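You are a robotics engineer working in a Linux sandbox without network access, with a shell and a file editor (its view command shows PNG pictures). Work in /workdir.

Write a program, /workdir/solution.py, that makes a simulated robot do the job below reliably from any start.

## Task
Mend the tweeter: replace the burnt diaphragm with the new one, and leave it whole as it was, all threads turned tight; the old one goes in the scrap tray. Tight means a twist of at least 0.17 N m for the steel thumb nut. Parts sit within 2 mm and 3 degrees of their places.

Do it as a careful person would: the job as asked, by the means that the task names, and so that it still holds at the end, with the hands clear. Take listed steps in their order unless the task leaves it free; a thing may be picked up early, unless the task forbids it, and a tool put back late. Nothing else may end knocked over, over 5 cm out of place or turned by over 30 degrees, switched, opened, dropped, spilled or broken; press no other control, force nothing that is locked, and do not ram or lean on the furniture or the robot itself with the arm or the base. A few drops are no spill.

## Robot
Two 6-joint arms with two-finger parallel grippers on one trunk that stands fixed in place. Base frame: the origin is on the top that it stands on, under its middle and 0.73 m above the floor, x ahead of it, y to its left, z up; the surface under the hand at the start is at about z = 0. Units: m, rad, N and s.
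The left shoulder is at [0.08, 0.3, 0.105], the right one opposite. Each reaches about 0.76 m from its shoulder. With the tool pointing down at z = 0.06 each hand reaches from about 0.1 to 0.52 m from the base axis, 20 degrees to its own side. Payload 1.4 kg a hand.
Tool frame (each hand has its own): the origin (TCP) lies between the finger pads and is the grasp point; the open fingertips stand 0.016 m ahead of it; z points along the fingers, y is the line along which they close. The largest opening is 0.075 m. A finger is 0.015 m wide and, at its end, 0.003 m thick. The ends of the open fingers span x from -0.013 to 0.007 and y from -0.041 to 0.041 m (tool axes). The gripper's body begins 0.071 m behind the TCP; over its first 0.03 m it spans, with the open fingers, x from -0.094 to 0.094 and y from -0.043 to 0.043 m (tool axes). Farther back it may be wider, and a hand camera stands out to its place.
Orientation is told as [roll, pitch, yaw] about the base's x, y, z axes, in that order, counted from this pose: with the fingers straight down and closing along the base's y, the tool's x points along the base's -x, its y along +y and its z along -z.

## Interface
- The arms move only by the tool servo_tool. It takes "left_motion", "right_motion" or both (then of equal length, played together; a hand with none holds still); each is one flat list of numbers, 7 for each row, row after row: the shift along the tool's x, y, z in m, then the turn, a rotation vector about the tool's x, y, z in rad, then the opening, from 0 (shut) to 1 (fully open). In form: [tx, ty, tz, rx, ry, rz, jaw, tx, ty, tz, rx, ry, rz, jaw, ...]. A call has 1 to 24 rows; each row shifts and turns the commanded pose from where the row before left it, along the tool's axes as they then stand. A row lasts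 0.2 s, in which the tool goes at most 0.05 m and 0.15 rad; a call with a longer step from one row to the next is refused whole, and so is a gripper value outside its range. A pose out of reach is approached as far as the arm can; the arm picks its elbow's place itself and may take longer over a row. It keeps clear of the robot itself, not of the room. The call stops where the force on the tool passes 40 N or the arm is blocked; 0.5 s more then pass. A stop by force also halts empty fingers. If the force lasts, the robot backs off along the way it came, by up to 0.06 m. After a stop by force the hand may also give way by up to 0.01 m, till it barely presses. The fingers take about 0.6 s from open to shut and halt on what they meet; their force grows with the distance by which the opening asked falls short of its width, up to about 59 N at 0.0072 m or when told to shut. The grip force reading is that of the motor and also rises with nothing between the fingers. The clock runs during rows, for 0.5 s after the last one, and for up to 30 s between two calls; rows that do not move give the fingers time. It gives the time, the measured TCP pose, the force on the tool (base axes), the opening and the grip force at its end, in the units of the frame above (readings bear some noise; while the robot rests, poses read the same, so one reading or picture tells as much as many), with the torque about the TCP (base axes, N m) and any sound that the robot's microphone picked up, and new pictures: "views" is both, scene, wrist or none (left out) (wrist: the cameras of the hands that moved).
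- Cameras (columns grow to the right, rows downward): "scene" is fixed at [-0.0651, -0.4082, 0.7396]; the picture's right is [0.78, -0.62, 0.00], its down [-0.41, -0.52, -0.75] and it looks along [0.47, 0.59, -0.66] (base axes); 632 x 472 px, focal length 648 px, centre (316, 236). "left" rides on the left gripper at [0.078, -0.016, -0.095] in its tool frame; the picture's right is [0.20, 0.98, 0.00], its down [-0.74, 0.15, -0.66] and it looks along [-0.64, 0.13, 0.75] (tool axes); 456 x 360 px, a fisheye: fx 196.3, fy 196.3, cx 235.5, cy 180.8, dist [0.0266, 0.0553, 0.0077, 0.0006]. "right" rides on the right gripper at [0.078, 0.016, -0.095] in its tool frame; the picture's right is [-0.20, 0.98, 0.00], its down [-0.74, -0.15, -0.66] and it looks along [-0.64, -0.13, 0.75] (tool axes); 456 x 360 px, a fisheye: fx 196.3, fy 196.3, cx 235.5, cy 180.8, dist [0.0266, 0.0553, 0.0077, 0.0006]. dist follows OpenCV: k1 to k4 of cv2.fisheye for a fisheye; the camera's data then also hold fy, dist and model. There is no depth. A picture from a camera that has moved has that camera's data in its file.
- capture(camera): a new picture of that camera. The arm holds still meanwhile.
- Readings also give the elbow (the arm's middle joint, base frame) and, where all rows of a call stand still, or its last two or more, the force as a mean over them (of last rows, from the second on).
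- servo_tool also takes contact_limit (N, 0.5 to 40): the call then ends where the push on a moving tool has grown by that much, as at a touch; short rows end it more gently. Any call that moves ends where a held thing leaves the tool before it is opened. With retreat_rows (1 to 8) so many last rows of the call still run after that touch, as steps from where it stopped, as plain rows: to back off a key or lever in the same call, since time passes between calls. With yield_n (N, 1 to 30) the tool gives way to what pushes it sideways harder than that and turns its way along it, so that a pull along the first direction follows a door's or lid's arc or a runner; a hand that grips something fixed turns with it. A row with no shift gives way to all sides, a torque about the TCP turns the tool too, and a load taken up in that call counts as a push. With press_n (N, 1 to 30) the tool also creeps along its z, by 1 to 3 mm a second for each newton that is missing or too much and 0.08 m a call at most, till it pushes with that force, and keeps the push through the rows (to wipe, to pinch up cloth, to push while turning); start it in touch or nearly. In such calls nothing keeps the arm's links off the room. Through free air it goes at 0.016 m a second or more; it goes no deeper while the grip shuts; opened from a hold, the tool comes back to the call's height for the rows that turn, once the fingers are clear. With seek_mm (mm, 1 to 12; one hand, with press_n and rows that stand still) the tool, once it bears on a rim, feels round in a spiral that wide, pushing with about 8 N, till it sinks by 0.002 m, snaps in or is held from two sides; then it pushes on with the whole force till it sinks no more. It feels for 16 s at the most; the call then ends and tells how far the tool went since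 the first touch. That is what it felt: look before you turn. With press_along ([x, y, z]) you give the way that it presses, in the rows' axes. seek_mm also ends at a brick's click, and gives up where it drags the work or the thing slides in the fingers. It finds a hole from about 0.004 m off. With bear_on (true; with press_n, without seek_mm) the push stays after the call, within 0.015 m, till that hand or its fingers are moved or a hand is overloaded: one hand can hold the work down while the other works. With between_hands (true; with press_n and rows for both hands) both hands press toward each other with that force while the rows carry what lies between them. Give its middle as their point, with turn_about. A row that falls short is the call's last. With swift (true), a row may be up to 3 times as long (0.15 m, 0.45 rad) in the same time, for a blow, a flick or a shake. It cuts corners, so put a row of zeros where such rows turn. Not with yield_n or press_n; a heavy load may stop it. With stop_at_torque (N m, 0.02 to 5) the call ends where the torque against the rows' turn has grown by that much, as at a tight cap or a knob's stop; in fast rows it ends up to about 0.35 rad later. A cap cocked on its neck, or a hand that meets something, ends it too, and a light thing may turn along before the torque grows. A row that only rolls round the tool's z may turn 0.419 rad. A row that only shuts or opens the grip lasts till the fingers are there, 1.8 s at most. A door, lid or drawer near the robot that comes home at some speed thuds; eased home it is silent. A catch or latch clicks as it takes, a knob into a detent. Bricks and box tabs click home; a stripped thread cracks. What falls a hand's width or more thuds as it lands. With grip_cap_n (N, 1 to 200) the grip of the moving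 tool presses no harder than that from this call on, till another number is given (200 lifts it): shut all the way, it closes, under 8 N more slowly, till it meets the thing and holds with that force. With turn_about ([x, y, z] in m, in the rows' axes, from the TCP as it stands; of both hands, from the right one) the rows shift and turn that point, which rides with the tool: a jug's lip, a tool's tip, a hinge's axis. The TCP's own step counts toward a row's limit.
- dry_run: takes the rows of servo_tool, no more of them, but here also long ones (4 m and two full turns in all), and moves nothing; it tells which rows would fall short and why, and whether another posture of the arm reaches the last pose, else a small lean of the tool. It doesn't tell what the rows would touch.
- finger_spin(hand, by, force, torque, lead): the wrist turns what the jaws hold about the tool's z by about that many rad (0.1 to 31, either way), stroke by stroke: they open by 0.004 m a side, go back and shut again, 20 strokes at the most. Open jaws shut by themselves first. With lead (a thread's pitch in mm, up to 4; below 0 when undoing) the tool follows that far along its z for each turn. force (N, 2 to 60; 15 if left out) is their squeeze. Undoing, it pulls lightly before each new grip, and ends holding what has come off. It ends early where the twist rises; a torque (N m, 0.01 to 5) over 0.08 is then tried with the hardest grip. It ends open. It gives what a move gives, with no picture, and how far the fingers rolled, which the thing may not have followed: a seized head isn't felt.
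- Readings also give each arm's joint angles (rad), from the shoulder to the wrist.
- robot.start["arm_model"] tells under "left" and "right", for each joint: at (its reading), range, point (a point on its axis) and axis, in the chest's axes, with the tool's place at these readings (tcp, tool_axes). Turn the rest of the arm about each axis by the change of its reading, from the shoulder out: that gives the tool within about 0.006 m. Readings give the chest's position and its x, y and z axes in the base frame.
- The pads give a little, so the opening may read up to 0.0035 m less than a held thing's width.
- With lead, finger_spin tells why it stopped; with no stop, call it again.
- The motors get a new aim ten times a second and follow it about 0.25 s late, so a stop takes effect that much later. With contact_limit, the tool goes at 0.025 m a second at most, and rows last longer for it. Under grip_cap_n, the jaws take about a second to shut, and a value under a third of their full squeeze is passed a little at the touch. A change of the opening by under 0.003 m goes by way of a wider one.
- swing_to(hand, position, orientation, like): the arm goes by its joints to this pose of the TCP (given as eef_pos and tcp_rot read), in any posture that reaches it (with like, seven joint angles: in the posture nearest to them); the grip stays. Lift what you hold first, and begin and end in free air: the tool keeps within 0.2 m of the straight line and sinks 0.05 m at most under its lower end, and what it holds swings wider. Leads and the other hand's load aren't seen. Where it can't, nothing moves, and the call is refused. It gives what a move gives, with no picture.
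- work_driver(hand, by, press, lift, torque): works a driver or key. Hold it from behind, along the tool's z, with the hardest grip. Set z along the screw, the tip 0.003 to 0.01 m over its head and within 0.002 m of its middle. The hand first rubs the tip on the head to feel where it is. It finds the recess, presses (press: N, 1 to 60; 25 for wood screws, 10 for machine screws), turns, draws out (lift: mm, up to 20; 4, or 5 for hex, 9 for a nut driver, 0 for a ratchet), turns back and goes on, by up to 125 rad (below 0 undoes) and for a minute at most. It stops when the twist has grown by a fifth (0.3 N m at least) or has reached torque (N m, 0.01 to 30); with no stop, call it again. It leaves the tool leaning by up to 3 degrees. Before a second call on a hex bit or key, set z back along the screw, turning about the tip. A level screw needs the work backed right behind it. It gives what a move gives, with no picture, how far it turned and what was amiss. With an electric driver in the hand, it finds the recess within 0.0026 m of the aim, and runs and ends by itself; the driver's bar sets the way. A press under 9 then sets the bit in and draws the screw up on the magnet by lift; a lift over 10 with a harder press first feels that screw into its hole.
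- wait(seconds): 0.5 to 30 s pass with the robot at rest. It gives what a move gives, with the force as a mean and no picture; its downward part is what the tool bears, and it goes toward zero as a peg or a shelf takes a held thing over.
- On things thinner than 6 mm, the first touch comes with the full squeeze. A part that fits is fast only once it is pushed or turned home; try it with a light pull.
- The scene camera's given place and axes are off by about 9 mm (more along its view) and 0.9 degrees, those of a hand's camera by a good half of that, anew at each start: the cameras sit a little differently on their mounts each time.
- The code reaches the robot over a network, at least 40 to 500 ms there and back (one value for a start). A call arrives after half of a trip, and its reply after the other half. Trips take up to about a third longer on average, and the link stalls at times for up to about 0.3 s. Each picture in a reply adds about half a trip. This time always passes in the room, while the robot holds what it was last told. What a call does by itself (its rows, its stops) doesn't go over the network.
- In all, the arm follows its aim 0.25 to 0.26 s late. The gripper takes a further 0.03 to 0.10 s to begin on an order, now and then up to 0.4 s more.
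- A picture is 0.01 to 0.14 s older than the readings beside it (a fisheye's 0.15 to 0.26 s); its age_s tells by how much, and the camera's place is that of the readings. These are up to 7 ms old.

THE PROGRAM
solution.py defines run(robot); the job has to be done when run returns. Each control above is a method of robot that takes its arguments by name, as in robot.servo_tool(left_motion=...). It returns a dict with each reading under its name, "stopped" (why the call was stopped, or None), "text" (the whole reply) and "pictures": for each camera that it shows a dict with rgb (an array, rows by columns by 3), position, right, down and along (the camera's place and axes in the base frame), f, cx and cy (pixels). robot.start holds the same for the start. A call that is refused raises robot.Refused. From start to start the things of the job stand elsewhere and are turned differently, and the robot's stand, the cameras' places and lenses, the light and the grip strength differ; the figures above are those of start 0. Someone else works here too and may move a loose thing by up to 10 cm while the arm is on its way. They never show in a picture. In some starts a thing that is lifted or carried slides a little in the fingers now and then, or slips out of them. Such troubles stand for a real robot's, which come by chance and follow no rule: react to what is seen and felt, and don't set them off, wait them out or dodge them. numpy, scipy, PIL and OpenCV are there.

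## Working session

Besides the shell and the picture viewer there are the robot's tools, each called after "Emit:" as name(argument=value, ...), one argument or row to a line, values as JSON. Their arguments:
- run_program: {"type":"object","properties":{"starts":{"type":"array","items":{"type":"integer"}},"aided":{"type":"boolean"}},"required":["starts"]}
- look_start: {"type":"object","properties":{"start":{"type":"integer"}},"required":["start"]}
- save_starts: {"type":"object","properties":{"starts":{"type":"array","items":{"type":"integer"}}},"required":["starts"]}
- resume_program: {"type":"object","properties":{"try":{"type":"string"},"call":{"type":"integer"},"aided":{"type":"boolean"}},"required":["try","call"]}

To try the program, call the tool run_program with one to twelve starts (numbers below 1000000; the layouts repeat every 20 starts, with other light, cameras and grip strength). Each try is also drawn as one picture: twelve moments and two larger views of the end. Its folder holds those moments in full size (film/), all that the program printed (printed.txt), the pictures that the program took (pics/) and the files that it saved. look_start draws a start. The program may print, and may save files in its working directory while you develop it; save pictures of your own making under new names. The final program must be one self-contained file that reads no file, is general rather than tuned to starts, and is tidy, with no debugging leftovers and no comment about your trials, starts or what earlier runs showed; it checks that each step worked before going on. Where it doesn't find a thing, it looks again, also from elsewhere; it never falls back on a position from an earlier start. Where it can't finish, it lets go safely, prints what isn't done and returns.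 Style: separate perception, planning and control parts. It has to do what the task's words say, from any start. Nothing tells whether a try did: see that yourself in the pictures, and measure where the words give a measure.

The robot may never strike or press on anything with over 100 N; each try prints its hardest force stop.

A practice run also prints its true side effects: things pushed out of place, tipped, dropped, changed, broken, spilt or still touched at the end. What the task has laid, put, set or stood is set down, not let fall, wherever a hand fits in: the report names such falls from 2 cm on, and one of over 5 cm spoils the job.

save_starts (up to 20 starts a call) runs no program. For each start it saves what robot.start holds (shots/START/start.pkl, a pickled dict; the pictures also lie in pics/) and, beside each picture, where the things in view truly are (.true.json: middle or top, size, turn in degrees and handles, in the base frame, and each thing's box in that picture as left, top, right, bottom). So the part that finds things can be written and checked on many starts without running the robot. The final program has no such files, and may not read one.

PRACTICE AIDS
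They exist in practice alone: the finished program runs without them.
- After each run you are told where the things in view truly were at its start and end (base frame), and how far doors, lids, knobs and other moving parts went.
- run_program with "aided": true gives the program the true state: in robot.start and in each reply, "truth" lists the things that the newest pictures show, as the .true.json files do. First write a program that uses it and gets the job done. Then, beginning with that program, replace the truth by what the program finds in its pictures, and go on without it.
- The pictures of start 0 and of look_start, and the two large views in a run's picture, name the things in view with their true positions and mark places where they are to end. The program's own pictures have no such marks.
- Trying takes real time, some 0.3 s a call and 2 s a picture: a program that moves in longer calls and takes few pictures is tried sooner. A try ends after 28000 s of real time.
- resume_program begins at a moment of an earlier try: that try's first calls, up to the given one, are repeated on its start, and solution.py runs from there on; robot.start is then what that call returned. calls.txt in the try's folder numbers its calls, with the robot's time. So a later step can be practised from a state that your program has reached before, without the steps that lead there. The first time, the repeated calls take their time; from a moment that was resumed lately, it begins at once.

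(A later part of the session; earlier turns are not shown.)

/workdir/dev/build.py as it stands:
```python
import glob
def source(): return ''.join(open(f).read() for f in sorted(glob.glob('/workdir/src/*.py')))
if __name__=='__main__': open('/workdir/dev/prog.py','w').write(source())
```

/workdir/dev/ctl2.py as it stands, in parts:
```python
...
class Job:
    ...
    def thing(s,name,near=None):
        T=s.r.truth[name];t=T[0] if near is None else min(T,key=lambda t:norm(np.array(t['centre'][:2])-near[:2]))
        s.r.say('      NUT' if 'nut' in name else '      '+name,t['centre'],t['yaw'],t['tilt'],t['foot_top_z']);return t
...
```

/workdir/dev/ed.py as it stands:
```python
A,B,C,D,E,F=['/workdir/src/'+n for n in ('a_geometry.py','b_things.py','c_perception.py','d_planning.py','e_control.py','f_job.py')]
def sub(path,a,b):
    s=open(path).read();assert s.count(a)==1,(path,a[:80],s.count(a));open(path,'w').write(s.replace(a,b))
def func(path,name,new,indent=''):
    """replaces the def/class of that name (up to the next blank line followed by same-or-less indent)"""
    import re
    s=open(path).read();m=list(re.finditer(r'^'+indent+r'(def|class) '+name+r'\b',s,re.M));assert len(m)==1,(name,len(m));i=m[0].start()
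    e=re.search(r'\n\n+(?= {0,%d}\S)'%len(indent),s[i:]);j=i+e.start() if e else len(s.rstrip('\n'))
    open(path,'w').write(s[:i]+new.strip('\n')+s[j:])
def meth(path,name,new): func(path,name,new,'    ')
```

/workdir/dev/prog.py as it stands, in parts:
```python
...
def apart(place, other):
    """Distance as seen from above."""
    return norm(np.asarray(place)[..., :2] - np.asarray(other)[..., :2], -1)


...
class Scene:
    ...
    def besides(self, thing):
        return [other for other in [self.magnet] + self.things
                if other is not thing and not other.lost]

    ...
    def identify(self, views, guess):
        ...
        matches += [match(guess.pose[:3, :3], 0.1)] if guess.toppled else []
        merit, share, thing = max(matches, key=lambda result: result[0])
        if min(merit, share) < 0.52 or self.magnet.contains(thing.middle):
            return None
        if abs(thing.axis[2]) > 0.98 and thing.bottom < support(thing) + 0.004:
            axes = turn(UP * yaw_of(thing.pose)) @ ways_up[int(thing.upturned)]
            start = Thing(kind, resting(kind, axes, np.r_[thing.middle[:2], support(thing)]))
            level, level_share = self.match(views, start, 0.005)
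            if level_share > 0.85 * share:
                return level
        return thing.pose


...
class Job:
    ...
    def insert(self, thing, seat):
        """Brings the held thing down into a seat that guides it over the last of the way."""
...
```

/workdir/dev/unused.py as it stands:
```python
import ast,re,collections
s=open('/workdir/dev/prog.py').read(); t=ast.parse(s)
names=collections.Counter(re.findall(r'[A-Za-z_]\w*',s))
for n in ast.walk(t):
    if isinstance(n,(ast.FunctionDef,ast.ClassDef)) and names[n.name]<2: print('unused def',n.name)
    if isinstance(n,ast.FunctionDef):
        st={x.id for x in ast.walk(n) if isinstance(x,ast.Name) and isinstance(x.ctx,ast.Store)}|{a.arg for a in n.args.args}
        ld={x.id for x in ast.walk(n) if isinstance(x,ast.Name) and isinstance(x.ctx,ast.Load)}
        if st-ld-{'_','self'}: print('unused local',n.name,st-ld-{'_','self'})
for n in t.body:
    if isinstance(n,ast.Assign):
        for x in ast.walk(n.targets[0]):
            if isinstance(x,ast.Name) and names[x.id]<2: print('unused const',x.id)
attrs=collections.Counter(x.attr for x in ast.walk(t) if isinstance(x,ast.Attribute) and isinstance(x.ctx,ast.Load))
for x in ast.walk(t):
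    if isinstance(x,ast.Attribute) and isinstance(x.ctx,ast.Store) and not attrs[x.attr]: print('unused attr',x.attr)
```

```bash
cd /workdir; ls -t dev | head -40; grep -l "identify" dev/*.py | grep -v prog; sed -n 150,212p src/b_things.py; cat dev/rec.py
```

```text
prog.py
wrap.py
__pycache__
t_lag.py
t_tmp.py
t_turn.py
views.py
upics.py
unused.py
flipc.py
t_cov.py
t_tip.py
brief.sh
flips.py
res.sh
fake.py
pics.py
zoom.py
t_ident2.py
t_nut5.py
t_nut4.py
t_nut3.py
drops.py
t_so.py
t_ident.py
t_brown.py
t_burnt.py
t_bore.py
ed.py
audit.py
stub.py
moved.py
nuttest.py
exp013.py
viewset.py
fakex.py
nutset.py
replay.py
off.py
crop.py
dev/fake.py
dev/t_ident.py
dev/t_ident2.py
dev/t_tmp.py
dev/wrap.py
        return np.isfinite(self.depth(eye, points, solids))


def resting(kind, axes, place):
    """The pose in which a thing with these axes rests with its middle over a place."""
    pose = frame(place - axes[:, 2] * kind.height / 2, axes)
    return shifted(pose, UP * (place[2] - carry(pose, kind.points)[:, 2].min()))


BOARD_TOP = 0.011
BOARD_HALF = np.array([0.1626, 0.368])
BOARD_CORNER = 0.04
BOARD_RIM = rectangle(BOARD_HALF, 0.0, BOARD_CORNER)

PLATE_TOP = 0.036
CAP_SEAT = 0.048
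COVER_TOP = 0.029
COVER_WALL = 0.004
STUD_TOP = 0.0763
STUD_ANGLES = np.arange(3) * 2 * np.pi / 3
STUD_PLACES = np.array([0.043 * heading(angle) for angle in STUD_ANGLES])
THREAD_PITCH = 0.0008
THREAD_LENGTH = 0.0048
TRAY_HALF = np.array([0.06, 0.048])
TRAY_WALL = 0.004
POLE_HEIGHT = 0.005

MAGNET_BODY = [drum(0.056, 0.006, 0.027), drum(0.053, 0.027, PLATE_TOP)]
STUDS = [drum(0.0026, PLATE_TOP, STUD_TOP, place[:2]) for place in STUD_PLACES]
MAGNET = Kind("magnet", MAGNET_BODY + STUDS, "dark", MAGNET_BODY)
COVER = Kind("rear cover", [drum(0.055, 0, COVER_TOP), drum(0.015, COVER_TOP, 0.044)], "dark",
             width=0.030, grip=(0.031, 0.009), leans=(0.25, 0.32), sign=(0.055 - COVER_WALL, 0))
NUT = Kind("thumb nut", [drum(0.0123, 0.013, 0.0248), drum(0.0063, 0.003, 0.013),
                         drum(0.0085, 0, 0.003)], coloured=[],
           width=0.0245, grip=(0.0045, 0.0), leans=(0.22, 0.3, 0.1, 0.45, -0.1))
CAP = Kind("damper cap", [drum(0.0275, 0, 0.0115)], "yellow", [drum(0.0277, 0.0092, 0.0107)],
           width=0.055, grip=(0.0028, 0.011), leans=(0.12, 0.2), sign=(0.02, 0))
TOPPLED_CAP = Kind(CAP.name, [drum(0.0282, 0, 0.0115)], "dark")
DIAPHRAGM_BODY = [drum(0.028, 0.0003, 0.012), drum(0.021, 0.012, 0.018)]
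NEW = Kind("new diaphragm", DIAPHRAGM_BODY, "red",
           width=0.056, grip=(0.003, 0.011), leans=(0.1, 0.17), sign=(0.021, 0.018))
BURNT = Kind("burnt diaphragm", DIAPHRAGM_BODY, "brown",
             width=0.056, grip=(0.003, 0.011), leans=(0.15, 0.22))
TRAY = Kind("scrap tray",
            [block((-0.06, 0.06), (-0.048, 0.048), (0, 0.024),
                   np.vstack([rectangle(TRAY_HALF, z, 0.008) for z in (0, 0.024)]))], "yellow")

MAX_OPENING = 0.075
FINGERTIP = np.array([0.0038, 0.0022, 0.016])
FINGER = np.array([(0.006, -0.001, 0.018), (0.006, 0.005, 0.018), (-0.008, -0.001, 0.018),
                   (-0.008, 0.005, 0.018), (0.007, -0.001, -0.06), (0.005, 0.026, -0.052),
                   (-0.08, -0.001, -0.06), (-0.08, 0.026, -0.052), (0.005, 0.026, -0.075),
                   (0.005, -0.001, -0.075)])
PALM = block((-0.1, 0), (-0.066, 0.066), (-0.3, -0.064))
CAMERA = block((0.06, 0.098), (-0.036, 0.004), (-0.115, -0.08))
WRIST = drum(0.085, -0.22, -0.14)
HAND_PROFILE = ((0.006, 0.018), (-0.008, 0.018), (-0.1, -0.064))
HAND_CORNERS = np.vstack([CAMERA.corners]
                         + [(x, y, z) for x, z in HAND_PROFILE for y in (-0.043, 0.043)])


def fingers(opening):
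    return [Solid((FINGER + (0, opening / 2, 0)) * (1, side, 1)) for side in (1, -1)]
"""Development only: logs every call, and replays an earlier try's replies for resume_program."""
import pickle, numpy as np, os, time
class Rec:
    def __init__(s,robot,resume=None):
        s.r=robot;s.Refused=robot.Refused if robot else Exception;s.old=[];s.n=0;s.f=open('calls.pkl','wb');s.t=open('log.txt','w',buffering=1);s.truth={}
        if resume:
            s.old=load(resume[0])[:resume[1]+1];s.start=s.old[0][2]
        else: s.start=robot.start
        pickle.dump(('start',{},s.start),s.f);s.note(s.start)
    def note(s,r):
        if r.get('truth'):
            T={}
            for t in r['truth']:
                if 'size' in t and 'centre' in t: T.setdefault(t['name'],[]).append(t)
            s.truth.update(T)
    def say(s,*a): print(*a,file=s.t)
    def __getattr__(s,name):
        def call(**kw):
            s.n+=1;t0=time.time()
            if s.n<len(s.old):
                nm,_,r=s.old[s.n]
                if nm!=name: raise RuntimeError(f'replay mismatch at {s.n}: {nm} vs {name}')
            else: r=getattr(s.r,name)(**kw)
            pickle.dump((name,kw,r),s.f);s.f.flush();s.note(r)
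            if name!='capture':
                ex=[l for l in r['text'].split('\n') if not l.startswith(('clock','left_','right_','chest','left joints allow','right joints allow'))]
                d='right' if kw.get('hand')=='right' or 'right_motion' in kw else 'left'
                k={a:b for a,b in kw.items() if not a.endswith('motion') and a!='hand'}
                if d+'_eef_pos' in r: s.say(f"#{s.n} {name[:5]} {k or ''} t{r['clock']} w{time.time()-t0:.0f} o{r[d+'_opening']} g{r[d+'_grip_force']} F{r[d+'_ft_force']} T{r[d+'_ft_torque']}",r['stopped'] or '',' | '.join(ex))
                else: s.say(f"#{s.n} {name} {r['text']}")
            return r
        return call
def load(run):
    out=[];f=open(f'/workdir/runs/{run}/calls.pkl','rb')
    while True:
        try: out.append(pickle.load(f))
        except EOFError: return out
```

```bash
cd /workdir; cat dev/t_ident2.py; cat dev/views.py; sed -n 95,149p src/b_things.py
```

```text
"""re-runs every identify of the given runs offline"""
from views import *
import re,time
def cases(run):
    for l in open(f'/workdir/runs/{run}/sum.txt'):
        m=re.match(r'#(\d+) ident (.*) guess (\S+) (\S+) (\S+)',l)
        if m: yield int(m[1]),m[2],np.array([float(x) for x in m.groups()[2:]])/1000,l
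def main(pats,kinds):
  for run in runs(*pats):
    V=None
    for n,name,g,l in cases(run):
        if not any(k in name for k in kinds): continue
        V=V or views(run);i=[d['n'] for d in V].index(n);(v0,_),(v1,s)=scene(V[i-1]),scene(V[i]);t0=time.time()
        p=s.identify([v0,v1],P.Thing(K[name],P.upright(*g)))
        c=g if p is None else P.Thing(K[name],p).middle
        tc,x=min(truth(V[i],name),key=lambda t:P.norm(t[0]-c))
        print(run[-2:],n,name,'true tilt',x['tilt'],'NONE d%.0f'%(1000*P.apart(tc,c)) if p is None else 'tilt %.0f e%s'%(np.degrees(np.arccos(np.clip(p[2,2],-1,1))),((c-tc)*1000).round(1)),'%.1fs'%(time.time()-t0))
if __name__=='__main__': main(sys.argv[1].split(','),sys.argv[2].split(','))
"""views('014_start42') -> list of looks; scene(d) -> (view, Scene) with the beliefs of that moment"""
import sys,os,glob;sys.path.insert(0,'/workdir/dev')
from off import *
K={k.name:k for k in (P.COVER,P.CAP,P.BURNT,P.NUT,P.NEW,P.TRAY)}
def views(run):
    f=f'/workdir/v/views_{run}.pkl'
    if os.path.exists(f): return pickle.load(open(f,'rb'))
    L=load(run);D=[];g=open(f'/workdir/runs/{run}/beliefs.pkl','rb')
    while True:
        try: d=pickle.load(g)
        except EOFError: return D
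        d['pic']=L[d['n']][2]['pictures']['left'];d['run']=run;D.append(d)
def runs(*pats): return [r.split('/')[-1] for p in pats for r in sorted(glob.glob('/workdir/runs/'+p)) if os.path.exists('/workdir/v/views_%s.pkl'%r.split('/')[-1]) or os.path.exists(r+'/beliefs.pkl') and os.path.exists(r+'/calls.pkl')]
def scene(d):
    v=P.View(d['pic'],d['opening'],d['mount']);v.pose=d['cam'];s=P.Scene(None);s.board=d['board'];s.magnet=P.Thing(P.MAGNET,d['magnet']);arm=types.SimpleNamespace(pose=v.tool)
    for i,(n,p,c) in enumerate(d['things']):
        t=s.add(K[n],p,{'arm':arm,'magnet':s.magnet}.get(c));t.lost=d.get('lost',[False]*9)[i];t.held=c=='arm'
        if t.kind is P.TRAY: s.tray=t
    return v,s
def truth(d,name):
    m=d['truth']['horn tweeter magnet'][0];W=P.upright(*d['magnet'][:2,3],0,P.yaw_of(d['board']))@P.inverse(P.upright(*m['centre'][:2],0))
    return [(P.carry(W,np.array(t['centre'])),t) for t in d['truth'][wrap.NAMES.get(name,name)]]
def at(run,n): return [d for d in views(run) if d['n']==n][0]
    @property
    def pose(self):
        return self.local if self.carrier is None else self.carrier.pose @ self.local

    @property
    def foot(self):
        return self.pose[:3, 3]

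    @property
    def axis(self):
        return self.pose[:3, 2]

    @property
    def points(self):
        return carry(self.pose, self.kind.points)

    @property
    def bottom(self):
        return self.points[:, 2].min()

    @property
    def top(self):
        return self.points[:, 2].max()

    @property
    def middle(self):
        return carry(self.pose, UP * self.kind.height / 2)

    @property
    def toppled(self):
        return self.axis[2] < 0.6

    @property
    def upturned(self):
        return self.axis[2] < -0.6

    @property
    def astray(self):
        """Whether it is loose, but does not stand flat on the board."""
        return self.carrier is None and (self.axis[2] < 0.995 or self.foot[2] > BOARD_TOP + 0.003)

    def adjoins(self, other):
        return apart(self.middle, other.middle) < self.kind.radius + other.kind.radius + 0.025

    def contains(self, point):
        point = carry(inverse(self.pose), point)
        return any(solid.distance(point) < 0 for solid in self.kind.solids)

    def depth(self, eye, points, solids=None):
        """Where lines of sight from the eye meet the thing: 1 is at the points themselves."""
        back = inverse(self.pose)
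        eye, points = carry(back, eye), carry(back, points)
        return np.min([solid.meet(eye, points - eye)[0] for solid in solids or self.kind.solids], 0)

    def crossed(self, eye, points, solids=None):
```

```bash
cd /workdir; cat > /tmp/e2.py <<'EOF'
import sys; sys.path.insert(0,'/workdir/dev')
from ed import *
sub(C,"""            if level_share > 0.85 * share:
                return level
""","""            propped = any(apart(thing.middle, other.middle) < kind.radius + other.kind.radius
                          for other in self.besides(None))
            if level_share > (0.85 if propped else 0.7) * share:
                return level
""")
EOF
cd dev; timeout 500 python3 t_ident2.py '027*' damper,new > /tmp/before.txt; cd ..; python3 /tmp/e2.py; python3 dev/build.py; cd dev; timeout 500 python3 t_ident2.py '027*' damper,new > /tmp/after.txt; paste /tmp/before.txt /tmp/after.txt | cut -c1-200
```

```text
38 22 new diaphragm true tilt 0 tilt 0 e[ 0.2  0.2 -0.1] 0.4s	38 22 new diaphragm true tilt 0 tilt 0 e[ 0.2  0.2 -0.1] 0.3s
38 198 new diaphragm true tilt 90 tilt 91 e[ 0.  -0.3 -0.3] 0.2s	38 198 new diaphragm true tilt 90 tilt 91 e[ 0.  -0.3 -0.3] 0.2s
38 223 new diaphragm true tilt 180 tilt 168 e[-0.5 -0.5  2.4] 0.3s	38 223 new diaphragm true tilt 180 tilt 168 e[-0.5 -0.5  2.4] 0.2s
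38 252 new diaphragm true tilt 180 tilt 15 e[-0.2 -1.6  5.2] 0.2s	38 252 new diaphragm true tilt 180 tilt 15 e[-0.2 -1.6  5.2] 0.2s
38 256 new diaphragm true tilt 180 tilt 180 e[-0.6 -0.5  0. ] 0.3s	38 256 new diaphragm true tilt 180 tilt 180 e[-0.6 -0.5  0. ] 0.3s
38 283 new diaphragm true tilt 90 tilt 89 e[-0.5 -0.  -0.9] 0.2s	38 283 new diaphragm true tilt 90 tilt 89 e[-0.5 -0.  -0.9] 0.2s
38 306 new diaphragm true tilt 0 tilt 0 e[-0.1 -0.5 -0.3] 0.3s	38 306 new diaphragm true tilt 0 tilt 0 e[-0.1 -0.5 -0.3] 0.3s
38 357 damper cap true tilt 0 tilt 0 e[ 0.1 -0.2 -0.1] 0.3s	38 357 damper cap true tilt 0 tilt 0 e[ 0.1 -0.2 -0.1] 0.3s
38 384 damper cap true tilt 90 tilt 90 e[-0.5 -0.7 -0.1] 0.2s	38 384 damper cap true tilt 90 tilt 90 e[-0.5 -0.7 -0.1] 0.2s
38 410 damper cap true tilt 180 tilt 180 e[-0.4 -0.7 -0.2] 0.3s	38 410 damper cap true tilt 180 tilt 180 e[-0.4 -0.7 -0.2] 0.3s
38 436 damper cap true tilt 90 tilt 90 e[-0.2  0.   0.3] 0.2s	38 436 damper cap true tilt 90 tilt 90 e[-0.2  0.   0.3] 0.2s
38 459 damper cap true tilt 0 tilt 0 e[-0.7  0.1 -0.1] 0.3s	38 459 damper cap true tilt 0 tilt 0 e[-0.7  0.1 -0.1] 0.3s
82 22 new diaphragm true tilt 0 tilt 0 e[ 0.4  0.1 -0. ] 0.4s	82 22 new diaphragm true tilt 0 tilt 0 e[ 0.4  0.1 -0. ] 0.4s
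82 200 new diaphragm true tilt 90 tilt 90 e[ 0.2  0.6 -0.8] 0.2s	82 200 new diaphragm true tilt 90 tilt 90 e[ 0.2  0.6 -0.8] 0.2s
82 226 new diaphragm true tilt 180 tilt 180 e[-0.4  0.2  0.1] 0.3s	82 226 new diaphragm true tilt 180 tilt 180 e[-0.4  0.2  0.1] 0.3s
82 249 new diaphragm true tilt 180 tilt 180 e[-0.1  0.2 -0. ] 0.3s	82 249 new diaphragm true tilt 180 tilt 180 e[-0.1  0.2 -0. ] 0.3s
82 276 new diaphragm true tilt 90 tilt 89 e[-0.3  0.4 -1.4] 0.2s	82 276 new diaphragm true tilt 90 tilt 89 e[-0.3  0.4 -1.4] 0.2s
82 299 new diaphragm true tilt 0 tilt 0 e[ 0.5  0.2 -0.3] 0.3s	82 299 new diaphragm true tilt 0 tilt 0 e[ 0.5  0.2 -0.3] 0.3s
82 352 damper cap true tilt 90 tilt 91 e[ 0.1  0.1 -1.1] 0.2s	82 352 damper cap true tilt 90 tilt 91 e[ 0.1  0.1 -1.1] 0.2s
82 377 damper cap true tilt 180 tilt 180 e[ 0.2 -0.4 -0.1] 0.3s	82 377 damper cap true tilt 180 tilt 180 e[ 0.2 -0.4 -0.1] 0.3s
82 400 damper cap true tilt 180 tilt 177 e[0.4 0.7 3.2] 0.2s	82 400 damper cap true tilt 180 tilt 180 e[ 0.7  2.  -0. ] 0.2s
82 428 damper cap true tilt 180 NONE d49 0.2s	82 428 damper cap true tilt 180 NONE d49 0.2s
82 451 damper cap true tilt 180 tilt 179 e[-0.4  0.7  2.7] 0.2s	82 451 damper cap true tilt 180 tilt 179 e[-0.4  0.7  2.7] 0.3s
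82 481 damper cap true tilt 180 NONE d48 0.2s	82 481 damper cap true tilt 180 NONE d48 0.2s
82 504 damper cap true tilt 180 tilt 177 e[0.3 0.5 3. ] 0.2s	82 504 damper cap true tilt 180 tilt 177 e[0.3 0.5 3. ] 0.2s
82 533 damper cap true tilt 180 NONE d46 0.2s	82 533 damper cap true tilt 180 NONE d46 0.2s
82 559 damper cap true tilt 180 tilt 177 e[0.6 0.3 3. ] 0.2s	82 559 damper cap true tilt 180 tilt 177 e[0.6 0.3 3. ] 0.2s
82 587 damper cap true tilt 180 NONE d46 0.2s	82 587 damper cap true tilt 180 NONE d46 0.2s
82 610 damper cap true tilt 180 tilt 179 e[-0.2  0.7  2.9] 0.2s	82 610 damper cap true tilt 180 tilt 179 e[-0.2  0.7  2.9] 0.2s
82 640 damper cap true tilt 180 NONE d46 0.2s	82 640 damper cap true tilt 180 NONE d46 0.2s
82 663 damper cap true tilt 180 tilt 178 e[-0.4  0.2  3. ] 0.3s	82 663 damper cap true tilt 180 tilt 178 e[-0.4  0.2  3. ] 0.3s
82 691 damper cap true tilt 180 NONE d48 0.2s	82 691 damper cap true tilt 180 NONE d48 0.2s
82 718 damper cap true tilt 90 tilt 90 e[-0.5 -0.3 -1.1] 0.2s	82 718 damper cap true tilt 90 tilt 90 e[-0.5 -0.3 -1.1] 0.2s
82 741 damper cap true tilt 0 tilt 0 e[ 0.1 -0.4 -0.2] 0.3s	82 741 damper cap true tilt 0 tilt 0 e[ 0.1 -0.4 -0.2] 0.3s
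```

```bash
cd /workdir; cat > /tmp/e3.py <<'EOF'
import sys; sys.path.insert(0,'/workdir/dev')
from ed import *
sub(C,"""            propped = any(apart(thing.middle, other.middle) < kind.radius + other.kind.radius
                          for other in self.besides(None))
            if level_share > (0.85 if propped else 0.7) * share:
                return level
""","""            if level_share > 0.85 * share:
                return level
""")
EOF
python3 /tmp/e3.py; python3 dev/build.py; python3 dev/unused.py; awk 'length>100' src/*.py; (cd /tmp && python3 /workdir/dev/fake.py | tail -2); cp dev/prog.py solution.py; cp solution.py bak/solution_028.py; cp -r src bak/src_028; head -30 solution.py; grep -n "open(\|import " solution.py
```

```text
unused def run
The tweeter is mended.
356 679.1000000000166 13.083123445510864
"""Replaces a tweeter's burnt diaphragm with the left hand, guided by that hand's camera.

The nuts are undone and parked, then the rear cover and the damper cap. The burnt diaphragm goes
into the scrap tray, the new one onto the magnet, and the parts are put back and screwed tight.

    Perception  tells where the hand and the things are (View, Calibration, Scene).
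    Planning    chooses grips, resting places, lookouts and ways (Planner).
    Control     moves the arm (Arm).
    The job     picks the step that is due, does it, and checks it (Job).

Lengths are in metres and angles in radians; a pose is a homogeneous matrix in the base frame.
"""

from itertools import product

import cv2
import numpy as np
from scipy import ndimage
from scipy.spatial import ConvexHull
from scipy.spatial.transform import Rotation

UP = np.array([0.0, 0.0, 1.0])
UPSIDE_DOWN = np.diag([-1.0, 1.0, -1.0])


class Trouble(Exception):
    """A step did not work out."""


def turn(vector):
14:from itertools import product
16:import cv2
17:import numpy as np
18:from scipy import ndimage
19:from scipy.spatial import ConvexHull
20:from scipy.spatial.transform import Rotation
```

Emit:
run_program(
  starts=[140,141,142,155,156,157,158,159,166,169,174,171],
)

```text
start 140: the program ran to its end; ended at 736 s after 379 calls; force stops 0; side effects: none; picture: runs/028_start140/film.png
truly, at the start (base frame, m): new diaphragm middle [0.337, 0.199, 0.02], turned 57.0 degrees; rear cover middle [0.367, 0.065, 0.069], turned -90.0 degrees; steel thumb nut middle [0.41, 0.065, 0.089], turned -90.0 degrees; steel thumb nut middle [0.346, 0.102, 0.089], turned -90.0 degrees; steel thumb nut middle [0.346, 0.028, 0.089], turned -90.0 degrees; scrap tray top [0.387, -0.145, 0.015], turned -90.0 degrees; scrap tray middle [0.387, -0.145, 0.023], turned -90.0 degrees; horn tweeter magnet middle [0.367, 0.065, 0.049], turned -90.0 degrees; repair board middle [0.357, 0.065, 0.006], turned -90.0 degrees; tweeter leaflet middle [0.643, 0.049, 0.133], turned -91.0 degrees; flight case left latch middle [0.488, -0.617, -0.015], turned to 0.0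 degrees (shut 0.0, open 70.0)
truly, at the end (base frame, m): rear cover middle [0.368, 0.066, 0.069], turned -91.0 degrees; steel thumb nut middle [0.411, 0.065, 0.089], turned -72.0 degrees; steel thumb nut middle [0.346, 0.102, 0.089], turned -30.0 degrees; steel thumb nut middle [0.346, 0.028, 0.089], turned -174.0 degrees; burnt diaphragm middle [0.382, -0.143, 0.024], turned -120.0 degrees; scrap tray top [0.387, -0.145, 0.015], turned -90.0 degrees; horn tweeter magnet middle [0.368, 0.065, 0.049], turned -90.0 degrees; scrap tray middle [0.387, -0.145, 0.023], turned -90.0 degrees; repair board middle [0.357, 0.065, 0.006], turned -90.0 degrees; flight case left latch middle [0.488, -0.617, -0.015], turned to 0.0 degrees (shut 0.0, open 70.0); tweeter leaflet middle [0.643, 0.049, 0.133], turned -91.0 degrees
truly, parts that move: flight case left latch turns from 0 (shut) to 70 (open) degrees: 0 at the start, 0 to 0 on the way, 0 at the end
The tweeter is mended.

start 141: the program ran to its end; ended at 883 s after 398 calls; force stops 0; side effects: none; picture: runs/028_start141/film.png
truly, at the start (base frame, m): new diaphragm middle [0.389, 0.327, 0.02], turned 105.0 degrees; rear cover middle [0.367, 0.065, 0.069], turned -90.0 degrees; steel thumb nut middle [0.41, 0.065, 0.089], turned -90.0 degrees; steel thumb nut middle [0.346, 0.102, 0.089], turned -90.0 degrees; steel thumb nut middle [0.346, 0.028, 0.089], turned -90.0 degrees; scrap tray top [0.387, -0.145, 0.015], turned -90.0 degrees; scrap tray middle [0.387, -0.145, 0.023], turned -90.0 degrees; horn tweeter magnet middle [0.367, 0.065, 0.049], turned -90.0 degrees; repair board middle [0.357, 0.065, 0.006], turned -90.0 degrees; tweeter leaflet middle [0.65, 0.06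, 0.133], turned -93.0 degrees; flight case left latch middle [0.488, -0.617, -0.015], turned to 0.0 degrees (shut 0.0, open 70.0); cable reeler crank middle [0.306, 0.68, 0.312], turned to 0.0 degrees (shut 0.0, open 360.0)
truly, at the end (base frame, m): rear cover middle [0.366, 0.064, 0.069], turned -91.0 degrees; steel thumb nut middle [0.409, 0.063, 0.089], turned -152.0 degrees; steel thumb nut middle [0.345, 0.101, 0.089], turned 143.0 degrees; steel thumb nut middle [0.344, 0.027, 0.089], turned -146.0 degrees; burnt diaphragm middle [0.383, -0.146, 0.024], turned -90.0 degrees; scrap tray top [0.387, -0.145, 0.015], turned -90.0 degrees; horn tweeter magnet middle [0.366, 0.064, 0.049], turned -91.0 degrees; repair board middle [0.357, 0.065, 0.006], turned -90.0 degrees; scrap tray middle [0.387, -0.145, 0.023], turned -90.0 degrees; flight case left latch middle [0.488, -0.617, -0.015], turned to 0.0 degrees (shut 0.0, open 70.0); tweeter leaflet middle [0.65, 0.06, 0.133], turned -93.0 degrees
truly, parts that move: flight case left latch turns from 0 (shut) to 70 (open) degrees: 0 at the start, 0 to 0 on the way, 0 at the end; cable reeler crank turns from 0 (shut) to 360 (open) degrees: 0 at the start, 0 to 0 on the way, 0 at the end
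The tweeter is mended.

start 142: the program ran to its end; ended at 1023 s after 437 calls; force stops 0; side effects: none; picture: runs/028_start142/film.png
truly, at the start (base frame, m): new diaphragm middle [0.379, 0.266, 0.02], turned -56.0 degrees; rear cover middle [0.367, 0.065, 0.069], turned -90.0 degrees; steel thumb nut middle [0.41, 0.065, 0.089], turned -90.0 degrees; steel thumb nut middle [0.346, 0.102, 0.089], turned -90.0 degrees; steel thumb nut middle [0.346, 0.028, 0.089], turned -90.0 degrees; scrap tray top [0.387, -0.145, 0.015], turned -90.0 degrees; scrap tray middle [0.387, -0.145, 0.023], turned -90.0 degrees; horn tweeter magnet middle [0.367, 0.065, 0.049], turned -90.0 degrees; repair board middle [0.357, 0.065, 0.006], turned -90.0 degrees; tweeter leaflet middle [0.636, 0.164, 0.133], turned -91.0 degrees; flight case left latch middle [0.488, -0.617, -0.015], turned to 0.0 degrees (shut 0.0, open 70.0); cable reeler crank middle [0.306, 0.68, 0.312], turned to 0.0 degrees (shut 0.0, open 360.0)
truly, at the end (base frame, m): rear cover middle [0.367, 0.064, 0.069], turned -91.0 degrees; steel thumb nut middle [0.41, 0.064, 0.089], turned -107.0 degrees; steel thumb nut middle [0.346, 0.102, 0.089], turned 178.0 degrees; steel thumb nut middle [0.346, 0.028, 0.089], turned -180.0 degrees; burnt diaphragm middle [0.391, -0.147, 0.024], turned -105.0 degrees; scrap tray top [0.387, -0.145, 0.015], turned -90.0 degrees; horn tweeter magnet middle [0.367, 0.065, 0.049], turned -90.0 degrees; repair board middle [0.357, 0.065, 0.006], turned -90.0 degrees; scrap tray middle [0.387, -0.145, 0.023], turned -90.0 degrees; flight case left latch middle [0.488, -0.617, -0.015], turned to 0.0 degrees (shut 0.0, open 70.0); tweeter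 leaflet middle [0.636, 0.164, 0.133], turned -91.0 degrees
truly, parts that move: flight case left latch turns from 0 (shut) to 70 (open) degrees: 0 at the start, 0 to 0 on the way, 0 at the end; cable reeler crank turns from 0 (shut) to 360 (open) degrees: 0 at the start, 0 to 0 on the way, 0 at the end
rear cover: it has slid in the fingers
The tweeter is mended.

start 155: the program ran to its end; ended at 988 s after 506 calls; force stops 0; side effects: none; picture: runs/028_start155/film.png
truly, at the start (base frame, m): new diaphragm middle [0.451, 0.207, 0.02], turned 40.0 degrees; rear cover middle [0.367, 0.065, 0.069], turned -90.0 degrees; steel thumb nut middle [0.41, 0.065, 0.089], turned -90.0 degrees; steel thumb nut middle [0.346, 0.102, 0.089], turned -90.0 degrees; steel thumb nut middle [0.346, 0.028, 0.089], turned -90.0 degrees; scrap tray top [0.387, -0.145, 0.015], turned -90.0 degrees; scrap tray middle [0.387, -0.145, 0.023], turned -90.0 degrees; horn tweeter magnet middle [0.367, 0.065, 0.049], turned -90.0 degrees; repair board middle [0.357, 0.065, 0.006], turned -90.0 degrees; tweeter leaflet middle [0.649, 0.035, 0.133], turned -88.0 degrees; flight case left latch middle [0.488, -0.617, -0.015], turned to 0.0 degrees (shut 0.0, open 70.0)
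truly, at the end (base frame, m): rear cover middle [0.367, 0.065, 0.069], turned -91.0 degrees; steel thumb nut middle [0.41, 0.065, 0.089], turned -102.0 degrees; steel thumb nut middle [0.346, 0.102, 0.089], turned -79.0 degrees; steel thumb nut middle [0.345, 0.028, 0.089], turned -172.0 degrees; burnt diaphragm middle [0.391, -0.149, 0.024], turned -120.0 degrees; scrap tray top [0.387, -0.145, 0.015], turned -90.0 degrees; horn tweeter magnet middle [0.367, 0.065, 0.049], turned -90.0 degrees; repair board middle [0.357, 0.065, 0.006], turned -90.0 degrees; scrap tray middle [0.387, -0.145, 0.023], turned -90.0 degrees; flight case left latch middle [0.488, -0.617, -0.015], turned to 0.0 degrees (shut 0.0, open 70.0); tweeter leaflet middle [0.649, 0.035, 0.133], turned -88.0 degrees
truly, parts that move: flight case left latch turns from 0 (shut) to 70 (open) degrees: 0 at the start, 0 to 0 on the way, 0 at the end
rear cover: it slipped from the fingers
damper cap: the damper cap is not where it was
damper cap: it could only be taken at a slant
rear cover: it slipped from the fingers
The tweeter is mended.

start 156: the program ran to its end; ended at 930 s after 437 calls; force stops 0; side effects: none; picture: runs/028_start156/film.png
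truly, at the start (base frame, m): new diaphragm middle [0.313, 0.242, 0.02], turned 100.0 degrees; rear cover middle [0.367, 0.065, 0.069], turned -90.0 degrees; steel thumb nut middle [0.41, 0.065, 0.089], turned -90.0 degrees; steel thumb nut middle [0.346, 0.102, 0.089], turned -90.0 degrees; steel thumb nut middle [0.346, 0.028, 0.089], turned -90.0 degrees; scrap tray top [0.387, -0.145, 0.015], turned -90.0 degrees; scrap tray middle [0.387, -0.145, 0.023], turned -90.0 degrees; horn tweeter magnet middle [0.367, 0.065, 0.049], turned -90.0 degrees; repair board middle [0.357, 0.065, 0.006], turned -90.0 degrees; flight case left latch middle [0.488, -0.617, -0.015], turned to 0.0 degrees (shut 0.0, open 70.0); tweeter leaflet middle [0.651, 0.005, 0.133], turned -93.0 degrees; cable reeler crank middle [0.306, 0.68, 0.312], turned to 0.0 degrees (shut 0.0, open 360.0)
truly, at the end (base frame, m): rear cover middle [0.367, 0.065, 0.069], turned -90.0 degrees; steel thumb nut middle [0.41, 0.064, 0.089], turned -125.0 degrees; steel thumb nut middle [0.346, 0.102, 0.089], turned -137.0 degrees; steel thumb nut middle [0.345, 0.028, 0.089], turned -113.0 degrees; burnt diaphragm middle [0.392, -0.15, 0.024], turned -121.0 degrees; scrap tray top [0.387, -0.145, 0.015], turned -90.0 degrees; horn tweeter magnet middle [0.367, 0.065, 0.049], turned -90.0 degrees; repair board middle [0.357, 0.065, 0.006], turned -90.0 degrees; scrap tray middle [0.387, -0.145, 0.023], turned -90.0 degrees; flight case left latch middle [0.488, -0.617, -0.015], turned to 0.0 degrees (shut 0.0, open 70.0); tweeter leaflet middle [0.651, 0.005, 0.133], turned -93.0 degrees
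truly, parts that move: flight case left latch turns from 0 (shut) to 70 (open) degrees: 0 at the start, 0 to 0 on the way, 0 at the end; cable reeler crank turns from 0 (shut) to 360 (open) degrees: 0 at the start, 0 to 0 on the way, 0 at the end
thumb nut: the thumb nut is not where it was
The tweeter is mended.

start 157: the program ran to its end; ended at 895 s after 385 calls; force stops 0; side effects: none; picture: runs/028_start157/film.png
truly, at the start (base frame, m): new diaphragm middle [0.264, 0.211, 0.02], turned -96.0 degrees; rear cover middle [0.367, 0.065, 0.069], turned -90.0 degrees; steel thumb nut middle [0.41, 0.065, 0.089], turned -90.0 degrees; steel thumb nut middle [0.346, 0.102, 0.089], turned -90.0 degrees; steel thumb nut middle [0.346, 0.028, 0.089], turned -90.0 degrees; scrap tray top [0.387, -0.145, 0.015], turned -90.0 degrees; scrap tray middle [0.387, -0.145, 0.023], turned -90.0 degrees; horn tweeter magnet middle [0.367, 0.065, 0.049], turned -90.0 degrees; repair board middle [0.357, 0.065, 0.006], turned -90.0 degrees; tweeter leaflet middle [0.639, 0.062, 0.133], turned -91.0 degrees; flight case left latch middle [0.488, -0.617, -0.015], turned to 0.0 degrees (shut 0.0, open 70.0); cable reeler crank middle [0.306, 0.68, 0.312], turned to 0.0 degrees (shut 0.0, open 360.0)
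truly, at the end (base frame, m): rear cover middle [0.366, 0.065, 0.069], turned -91.0 degrees; steel thumb nut middle [0.41, 0.064, 0.089], turned -157.0 degrees; steel thumb nut middle [0.346, 0.102, 0.089], turned 151.0 degrees; steel thumb nut middle [0.345, 0.028, 0.089], turned -83.0 degrees; burnt diaphragm middle [0.387, -0.147, 0.024], turned -121.0 degrees; scrap tray top [0.387, -0.145, 0.015], turned -90.0 degrees; horn tweeter magnet middle [0.367, 0.065, 0.049], turned -90.0 degrees; scrap tray middle [0.387, -0.145, 0.023], turned -90.0 degrees; repair board middle [0.357, 0.065, 0.006], turned -90.0 degrees; flight case left latch middle [0.488, -0.617, -0.015], turned to 0.0 degrees (shut 0.0, open 70.0); tweeter leaflet middle [0.639, 0.062, 0.133], turned -91.0 degrees
truly, parts that move: flight case left latch turns from 0 (shut) to 70 (open) degrees: 0 at the start, 0 to 0 on the way, 0 at the end; cable reeler crank turns from 0 (shut) to 360 (open) degrees: 0 at the start, 0 to 0 on the way, 0 at the end
The tweeter is mended.

start 158: the program ran to its end; ended at 885 s after 471 calls; force stops 0; side effects: none; picture: runs/028_start158/film.png
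truly, at the start (base frame, m): new diaphragm middle [0.248, 0.304, 0.02], turned -129.0 degrees; rear cover middle [0.317, 0.065, 0.069], turned -90.0 degrees; steel thumb nut middle [0.36, 0.065, 0.089], turned -90.0 degrees; steel thumb nut middle [0.296, 0.102, 0.089], turned -90.0 degrees; steel thumb nut middle [0.296, 0.028, 0.089], turned -90.0 degrees; scrap tray top [0.337, -0.145, 0.015], turned -90.0 degrees; scrap tray middle [0.337, -0.145, 0.023], turned -90.0 degrees; horn tweeter magnet middle [0.317, 0.065, 0.049], turned -90.0 degrees; repair board middle [0.307, 0.065, 0.006], turned -90.0 degrees; tweeter leaflet middle [0.596, 0.036, 0.133], turned -91.0 degrees; flight case left latch middle [0.438, -0.617, -0.015], turned to 0.0 degrees (shut 0.0, open 70.0)
truly, at the end (base frame, m): rear cover middle [0.318, 0.065, 0.069], turned -90.0 degrees; steel thumb nut middle [0.36, 0.065, 0.089], turned -79.0 degrees; steel thumb nut middle [0.296, 0.102, 0.089], turned 37.0 degrees; steel thumb nut middle [0.295, 0.028, 0.089], turned -112.0 degrees; burnt diaphragm middle [0.335, -0.145, 0.024], turned -120.0 degrees; scrap tray top [0.337, -0.145, 0.015], turned -90.0 degrees; horn tweeter magnet middle [0.317, 0.065, 0.049], turned -90.0 degrees; repair board middle [0.307, 0.065, 0.006], turned -90.0 degrees; scrap tray middle [0.337, -0.145, 0.023], turned -90.0 degrees; flight case left latch middle [0.438, -0.617, -0.015], turned to 0.0 degrees (shut 0.0, open 70.0); tweeter leaflet middle [0.596, 0.036, 0.133], turned -91.0 degrees
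truly, parts that move: flight case left latch turns from 0 (shut) to 70 (open) degrees: 0 at the start, 0 to 0 on the way, 0 at the end; cable reeler crank turns from 0 (shut) to 360 (open) degrees: 0 at the start, 0 to 0 on the way, 0 at the end
thumb nut: it slipped from the fingers
damper cap: it has slid in the fingers
damper cap: it has slid in the fingers
The tweeter is mended.

start 159: the program ran to its end; ended at 843 s after 386 calls; force stops 0; side effects: none; picture: runs/028_start159/film.png
truly, at the start (base frame, m): new diaphragm middle [0.428, 0.21, 0.02], turned 93.0 degrees; rear cover middle [0.367, 0.065, 0.069], turned -90.0 degrees; steel thumb nut middle [0.41, 0.065, 0.089], turned -90.0 degrees; steel thumb nut middle [0.346, 0.102, 0.089], turned -90.0 degrees; steel thumb nut middle [0.346, 0.028, 0.089], turned -90.0 degrees; scrap tray top [0.387, -0.145, 0.015], turned -90.0 degrees; scrap tray middle [0.387, -0.145, 0.023], turned -90.0 degrees; horn tweeter magnet middle [0.367, 0.065, 0.049], turned -90.0 degrees; repair board middle [0.357, 0.065, 0.006], turned -90.0 degrees; tweeter leaflet middle [0.639, 0.048, 0.133], turned -90.0 degrees; flight case left latch middle [0.488, -0.617, -0.015], turned to 0.0 degrees (shut 0.0, open 70.0)
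truly, at the end (base frame, m): rear cover middle [0.366, 0.064, 0.069], turned -91.0 degrees; steel thumb nut middle [0.41, 0.064, 0.089], turned -109.0 degrees; steel thumb nut middle [0.345, 0.102, 0.089], turned 145.0 degrees; steel thumb nut middle [0.345, 0.027, 0.089], turned -109.0 degrees; burnt diaphragm middle [0.392, -0.147, 0.024], turned -90.0 degrees; scrap tray top [0.387, -0.145, 0.015], turned -90.0 degrees; horn tweeter magnet middle [0.367, 0.065, 0.049], turned -90.0 degrees; scrap tray middle [0.387, -0.145, 0.023], turned -90.0 degrees; repair board middle [0.357, 0.065, 0.006], turned -90.0 degrees; flight case left latch middle [0.488, -0.617, -0.015], turned to 0.0 degrees (shut 0.0, open 70.0)
truly, parts that move: flight case left latch turns from 0 (shut) to 70 (open) degrees: 0 at the start, 0 to 0 on the way, 0 at the end
The tweeter is mended.

start 166: the program ran to its end; ended at 808 s after 394 calls; force stops 0; side effects: none; picture: runs/028_start166/film.png
truly, at the start (base frame, m): new diaphragm middle [0.341, 0.202, 0.02], turned -81.0 degrees; rear cover middle [0.367, 0.065, 0.069], turned -90.0 degrees; steel thumb nut middle [0.41, 0.065, 0.089], turned -90.0 degrees; steel thumb nut middle [0.346, 0.102, 0.089], turned -90.0 degrees; steel thumb nut middle [0.346, 0.028, 0.089], turned -90.0 degrees; scrap tray top [0.387, -0.145, 0.015], turned -90.0 degrees; scrap tray middle [0.387, -0.145, 0.023], turned -90.0 degrees; horn tweeter magnet middle [0.367, 0.065, 0.049], turned -90.0 degrees; repair board middle [0.357, 0.065, 0.006], turned -90.0 degrees; tweeter leaflet middle [0.649, 0.128, 0.133], turned -89.0 degrees; flight case left latch middle [0.488, -0.617, -0.015], turned to 0.0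 degrees (shut 0.0, open 70.0)
truly, at the end (base frame, m): rear cover middle [0.367, 0.065, 0.069], turned -90.0 degrees; steel thumb nut middle [0.41, 0.065, 0.089], turned -172.0 degrees; steel thumb nut middle [0.346, 0.102, 0.089], turned 166.0 degrees; steel thumb nut middle [0.346, 0.027, 0.089], turned -112.0 degrees; burnt diaphragm middle [0.39, -0.15, 0.024], turned -90.0 degrees; scrap tray top [0.387, -0.145, 0.015], turned -90.0 degrees; horn tweeter magnet middle [0.367, 0.065, 0.049], turned -90.0 degrees; repair board middle [0.357, 0.065, 0.006], turned -90.0 degrees; scrap tray middle [0.387, -0.145, 0.023], turned -90.0 degrees; flight case left latch middle [0.488, -0.617, -0.015], turned to 0.0 degrees (shut 0.0, open 70.0); tweeter leaflet middle [0.649, 0.128, 0.133], turned -89.0 degrees
truly, parts that move: flight case left latch turns from 0 (shut) to 70 (open) degrees: 0 at the start, 0 to 0 on the way, 0 at the end
rear cover: it slipped from the fingers
The tweeter is mended.

start 169: the program ran to its end; ended at 881 s after 393 calls; force stops 0; side effects: none; picture: runs/028_start169/film.png
truly, at the start (base frame, m): new diaphragm middle [0.33, 0.186, 0.02], turned 95.0 degrees; rear cover middle [0.367, 0.065, 0.069], turned -90.0 degrees; steel thumb nut middle [0.41, 0.065, 0.089], turned -90.0 degrees; steel thumb nut middle [0.346, 0.102, 0.089], turned -90.0 degrees; steel thumb nut middle [0.346, 0.028, 0.089], turned -90.0 degrees; scrap tray top [0.387, -0.145, 0.015], turned -90.0 degrees; scrap tray middle [0.387, -0.145, 0.023], turned -90.0 degrees; horn tweeter magnet middle [0.367, 0.065, 0.049], turned -90.0 degrees; repair board middle [0.357, 0.065, 0.006], turned -90.0 degrees;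 flight case left latch middle [0.488, -0.617, -0.015], turned to 0.0 degrees (shut 0.0, open 70.0); tweeter leaflet middle [0.653, 0.0, 0.133], turned -92.0 degrees
truly, at the end (base frame, m): rear cover middle [0.367, 0.064, 0.069], turned -91.0 degrees; steel thumb nut middle [0.41, 0.065, 0.089], turned -107.0 degrees; steel thumb nut middle [0.346, 0.102, 0.089], turned -62.0 degrees; steel thumb nut middle [0.346, 0.028, 0.089], turned 100.0 degrees; burnt diaphragm middle [0.389, -0.15, 0.024], turned -121.0 degrees; scrap tray top [0.387, -0.145, 0.015], turned -90.0 degrees; horn tweeter magnet middle [0.367, 0.065, 0.049], turned -90.0 degrees; repair board middle [0.357, 0.065, 0.006], turned -90.0 degrees; scrap tray middle [0.387, -0.145, 0.023], turned -90.0 degrees; flight case left latch middle [0.488, -0.617, -0.015], turned to 0.0 degrees (shut 0.0, open 70.0)
truly, parts that move: flight case left latch turns from 0 (shut) to 70 (open) degrees: 0 at the start, 0 to 0 on the way, 0 at the end
The tweeter is mended.

start 174: the program ran to its end; ended at 1053 s after 505 calls; force stops 0; side effects: none; picture: runs/028_start174/film.png
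truly, at the start (base frame, m): new diaphragm middle [0.448, 0.276, 0.02], turned -44.0 degrees; rear cover middle [0.367, 0.065, 0.069], turned -90.0 degrees; steel thumb nut middle [0.41, 0.065, 0.089], turned -90.0 degrees; steel thumb nut middle [0.346, 0.102, 0.089], turned -90.0 degrees; steel thumb nut middle [0.346, 0.028, 0.089], turned -90.0 degrees; scrap tray top [0.387, -0.145, 0.015], turned -90.0 degrees; scrap tray middle [0.387, -0.145, 0.023], turned -90.0 degrees; horn tweeter magnet middle [0.367, 0.065, 0.049], turned -90.0 degrees; repair board middle [0.357, 0.065, 0.006], turned -90.0 degrees; tweeter leaflet middle [0.653, 0.097, 0.133], turned -85.0 degrees; flight case left latch middle [0.488, -0.617, -0.015], turned to 0.0 degrees (shut 0.0, open 70.0)
truly, at the end (base frame, m): rear cover middle [0.367, 0.066, 0.069], turned -90.0 degrees; steel thumb nut middle [0.41, 0.065, 0.089], turned -28.0 degrees; steel thumb nut middle [0.346, 0.102, 0.089], turned 175.0 degrees; steel thumb nut middle [0.345, 0.028, 0.089], turned -114.0 degrees; burnt diaphragm middle [0.391, -0.147, 0.024], turned -90.0 degrees; scrap tray top [0.387, -0.145, 0.015], turned -90.0 degrees; horn tweeter magnet middle [0.367, 0.065, 0.049], turned -90.0 degrees; repair board middle [0.357, 0.065, 0.006], turned -90.0 degrees; scrap tray middle [0.387, -0.145, 0.023], turned -90.0 degrees; flight case left latch middle [0.488, -0.617, -0.015], turned to 0.0 degrees (shut 0.0, open 70.0); tweeter leaflet middle [0.653, 0.097, 0.133], turned -85.0 degrees
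truly, parts that move: flight case left latch turns from 0 (shut) to 70 (open) degrees: 0 at the start, 0 to 0 on the way, 0 at the end
thumb nut: it slipped from the fingers
thumb nut: the thumb nut is not where it was
damper cap: it does not sit in its place
The tweeter is mended.

start 171: the program ran to its end; ended at 823 s after 432 calls; force stops 0; side effects: none; picture: runs/028_start171/film.png
truly, at the start (base frame, m): new diaphragm middle [0.359, 0.278, 0.02], turned 99.0 degrees; rear cover middle [0.367, 0.065, 0.069], turned -90.0 degrees; steel thumb nut middle [0.41, 0.065, 0.089], turned -90.0 degrees; steel thumb nut middle [0.346, 0.102, 0.089], turned -90.0 degrees; steel thumb nut middle [0.346, 0.028, 0.089], turned -90.0 degrees; scrap tray top [0.372, -0.068, 0.015], turned 2.0 degrees; horn tweeter magnet middle [0.367, 0.065, 0.049], turned -90.0 degrees; scrap tray middle [0.372, -0.068, 0.023], turned 2.0 degrees; repair board middle [0.357, 0.065, 0.006], turned -90.0 degrees; tweeter leaflet middle [0.641, 0.075, 0.133], turned -90.0 degrees; flight case left latch middle [0.488, -0.617, -0.015], turned to 0.0 degrees (shut 0.0, open 70.0); cable reeler crank middle [0.306, 0.68, 0.312], turned to 0.0 degrees (shut 0.0, open 360.0)
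truly, at the end (base frame, m): rear cover middle [0.367, 0.065, 0.069], turned -91.0 degrees; steel thumb nut middle [0.41, 0.065, 0.089], turned -109.0 degrees; steel thumb nut middle [0.346, 0.102, 0.089], turned 159.0 degrees; steel thumb nut middle [0.345, 0.028, 0.089], turned 98.0 degrees; burnt diaphragm middle [0.371, -0.07, 0.024], turned 165.0 degrees; scrap tray top [0.372, -0.068, 0.015], turned 2.0 degrees; horn tweeter magnet middle [0.367, 0.065, 0.049], turned -90.0 degrees; repair board middle [0.357, 0.065, 0.006], turned -90.0 degrees; scrap tray middle [0.372, -0.068, 0.023], turned 2.0 degrees; flight case left latch middle [0.488, -0.617, -0.015], turned to 0.0 degrees (shut 0.0, open 70.0); tweeter leaflet middle [0.641, 0.075, 0.133], turned -90.0 degrees
truly, parts that move: flight case left latch turns from 0 (shut) to 70 (open) degrees: 0 at the start, 0 to 0 on the way, 0 at the end; cable reeler crank turns from 0 (shut) to 360 (open) degrees: 0 at the start, 0 to 0 on the way, 0 at the end
thumb nut: it has slid in the fingers
The tweeter is mended.
```

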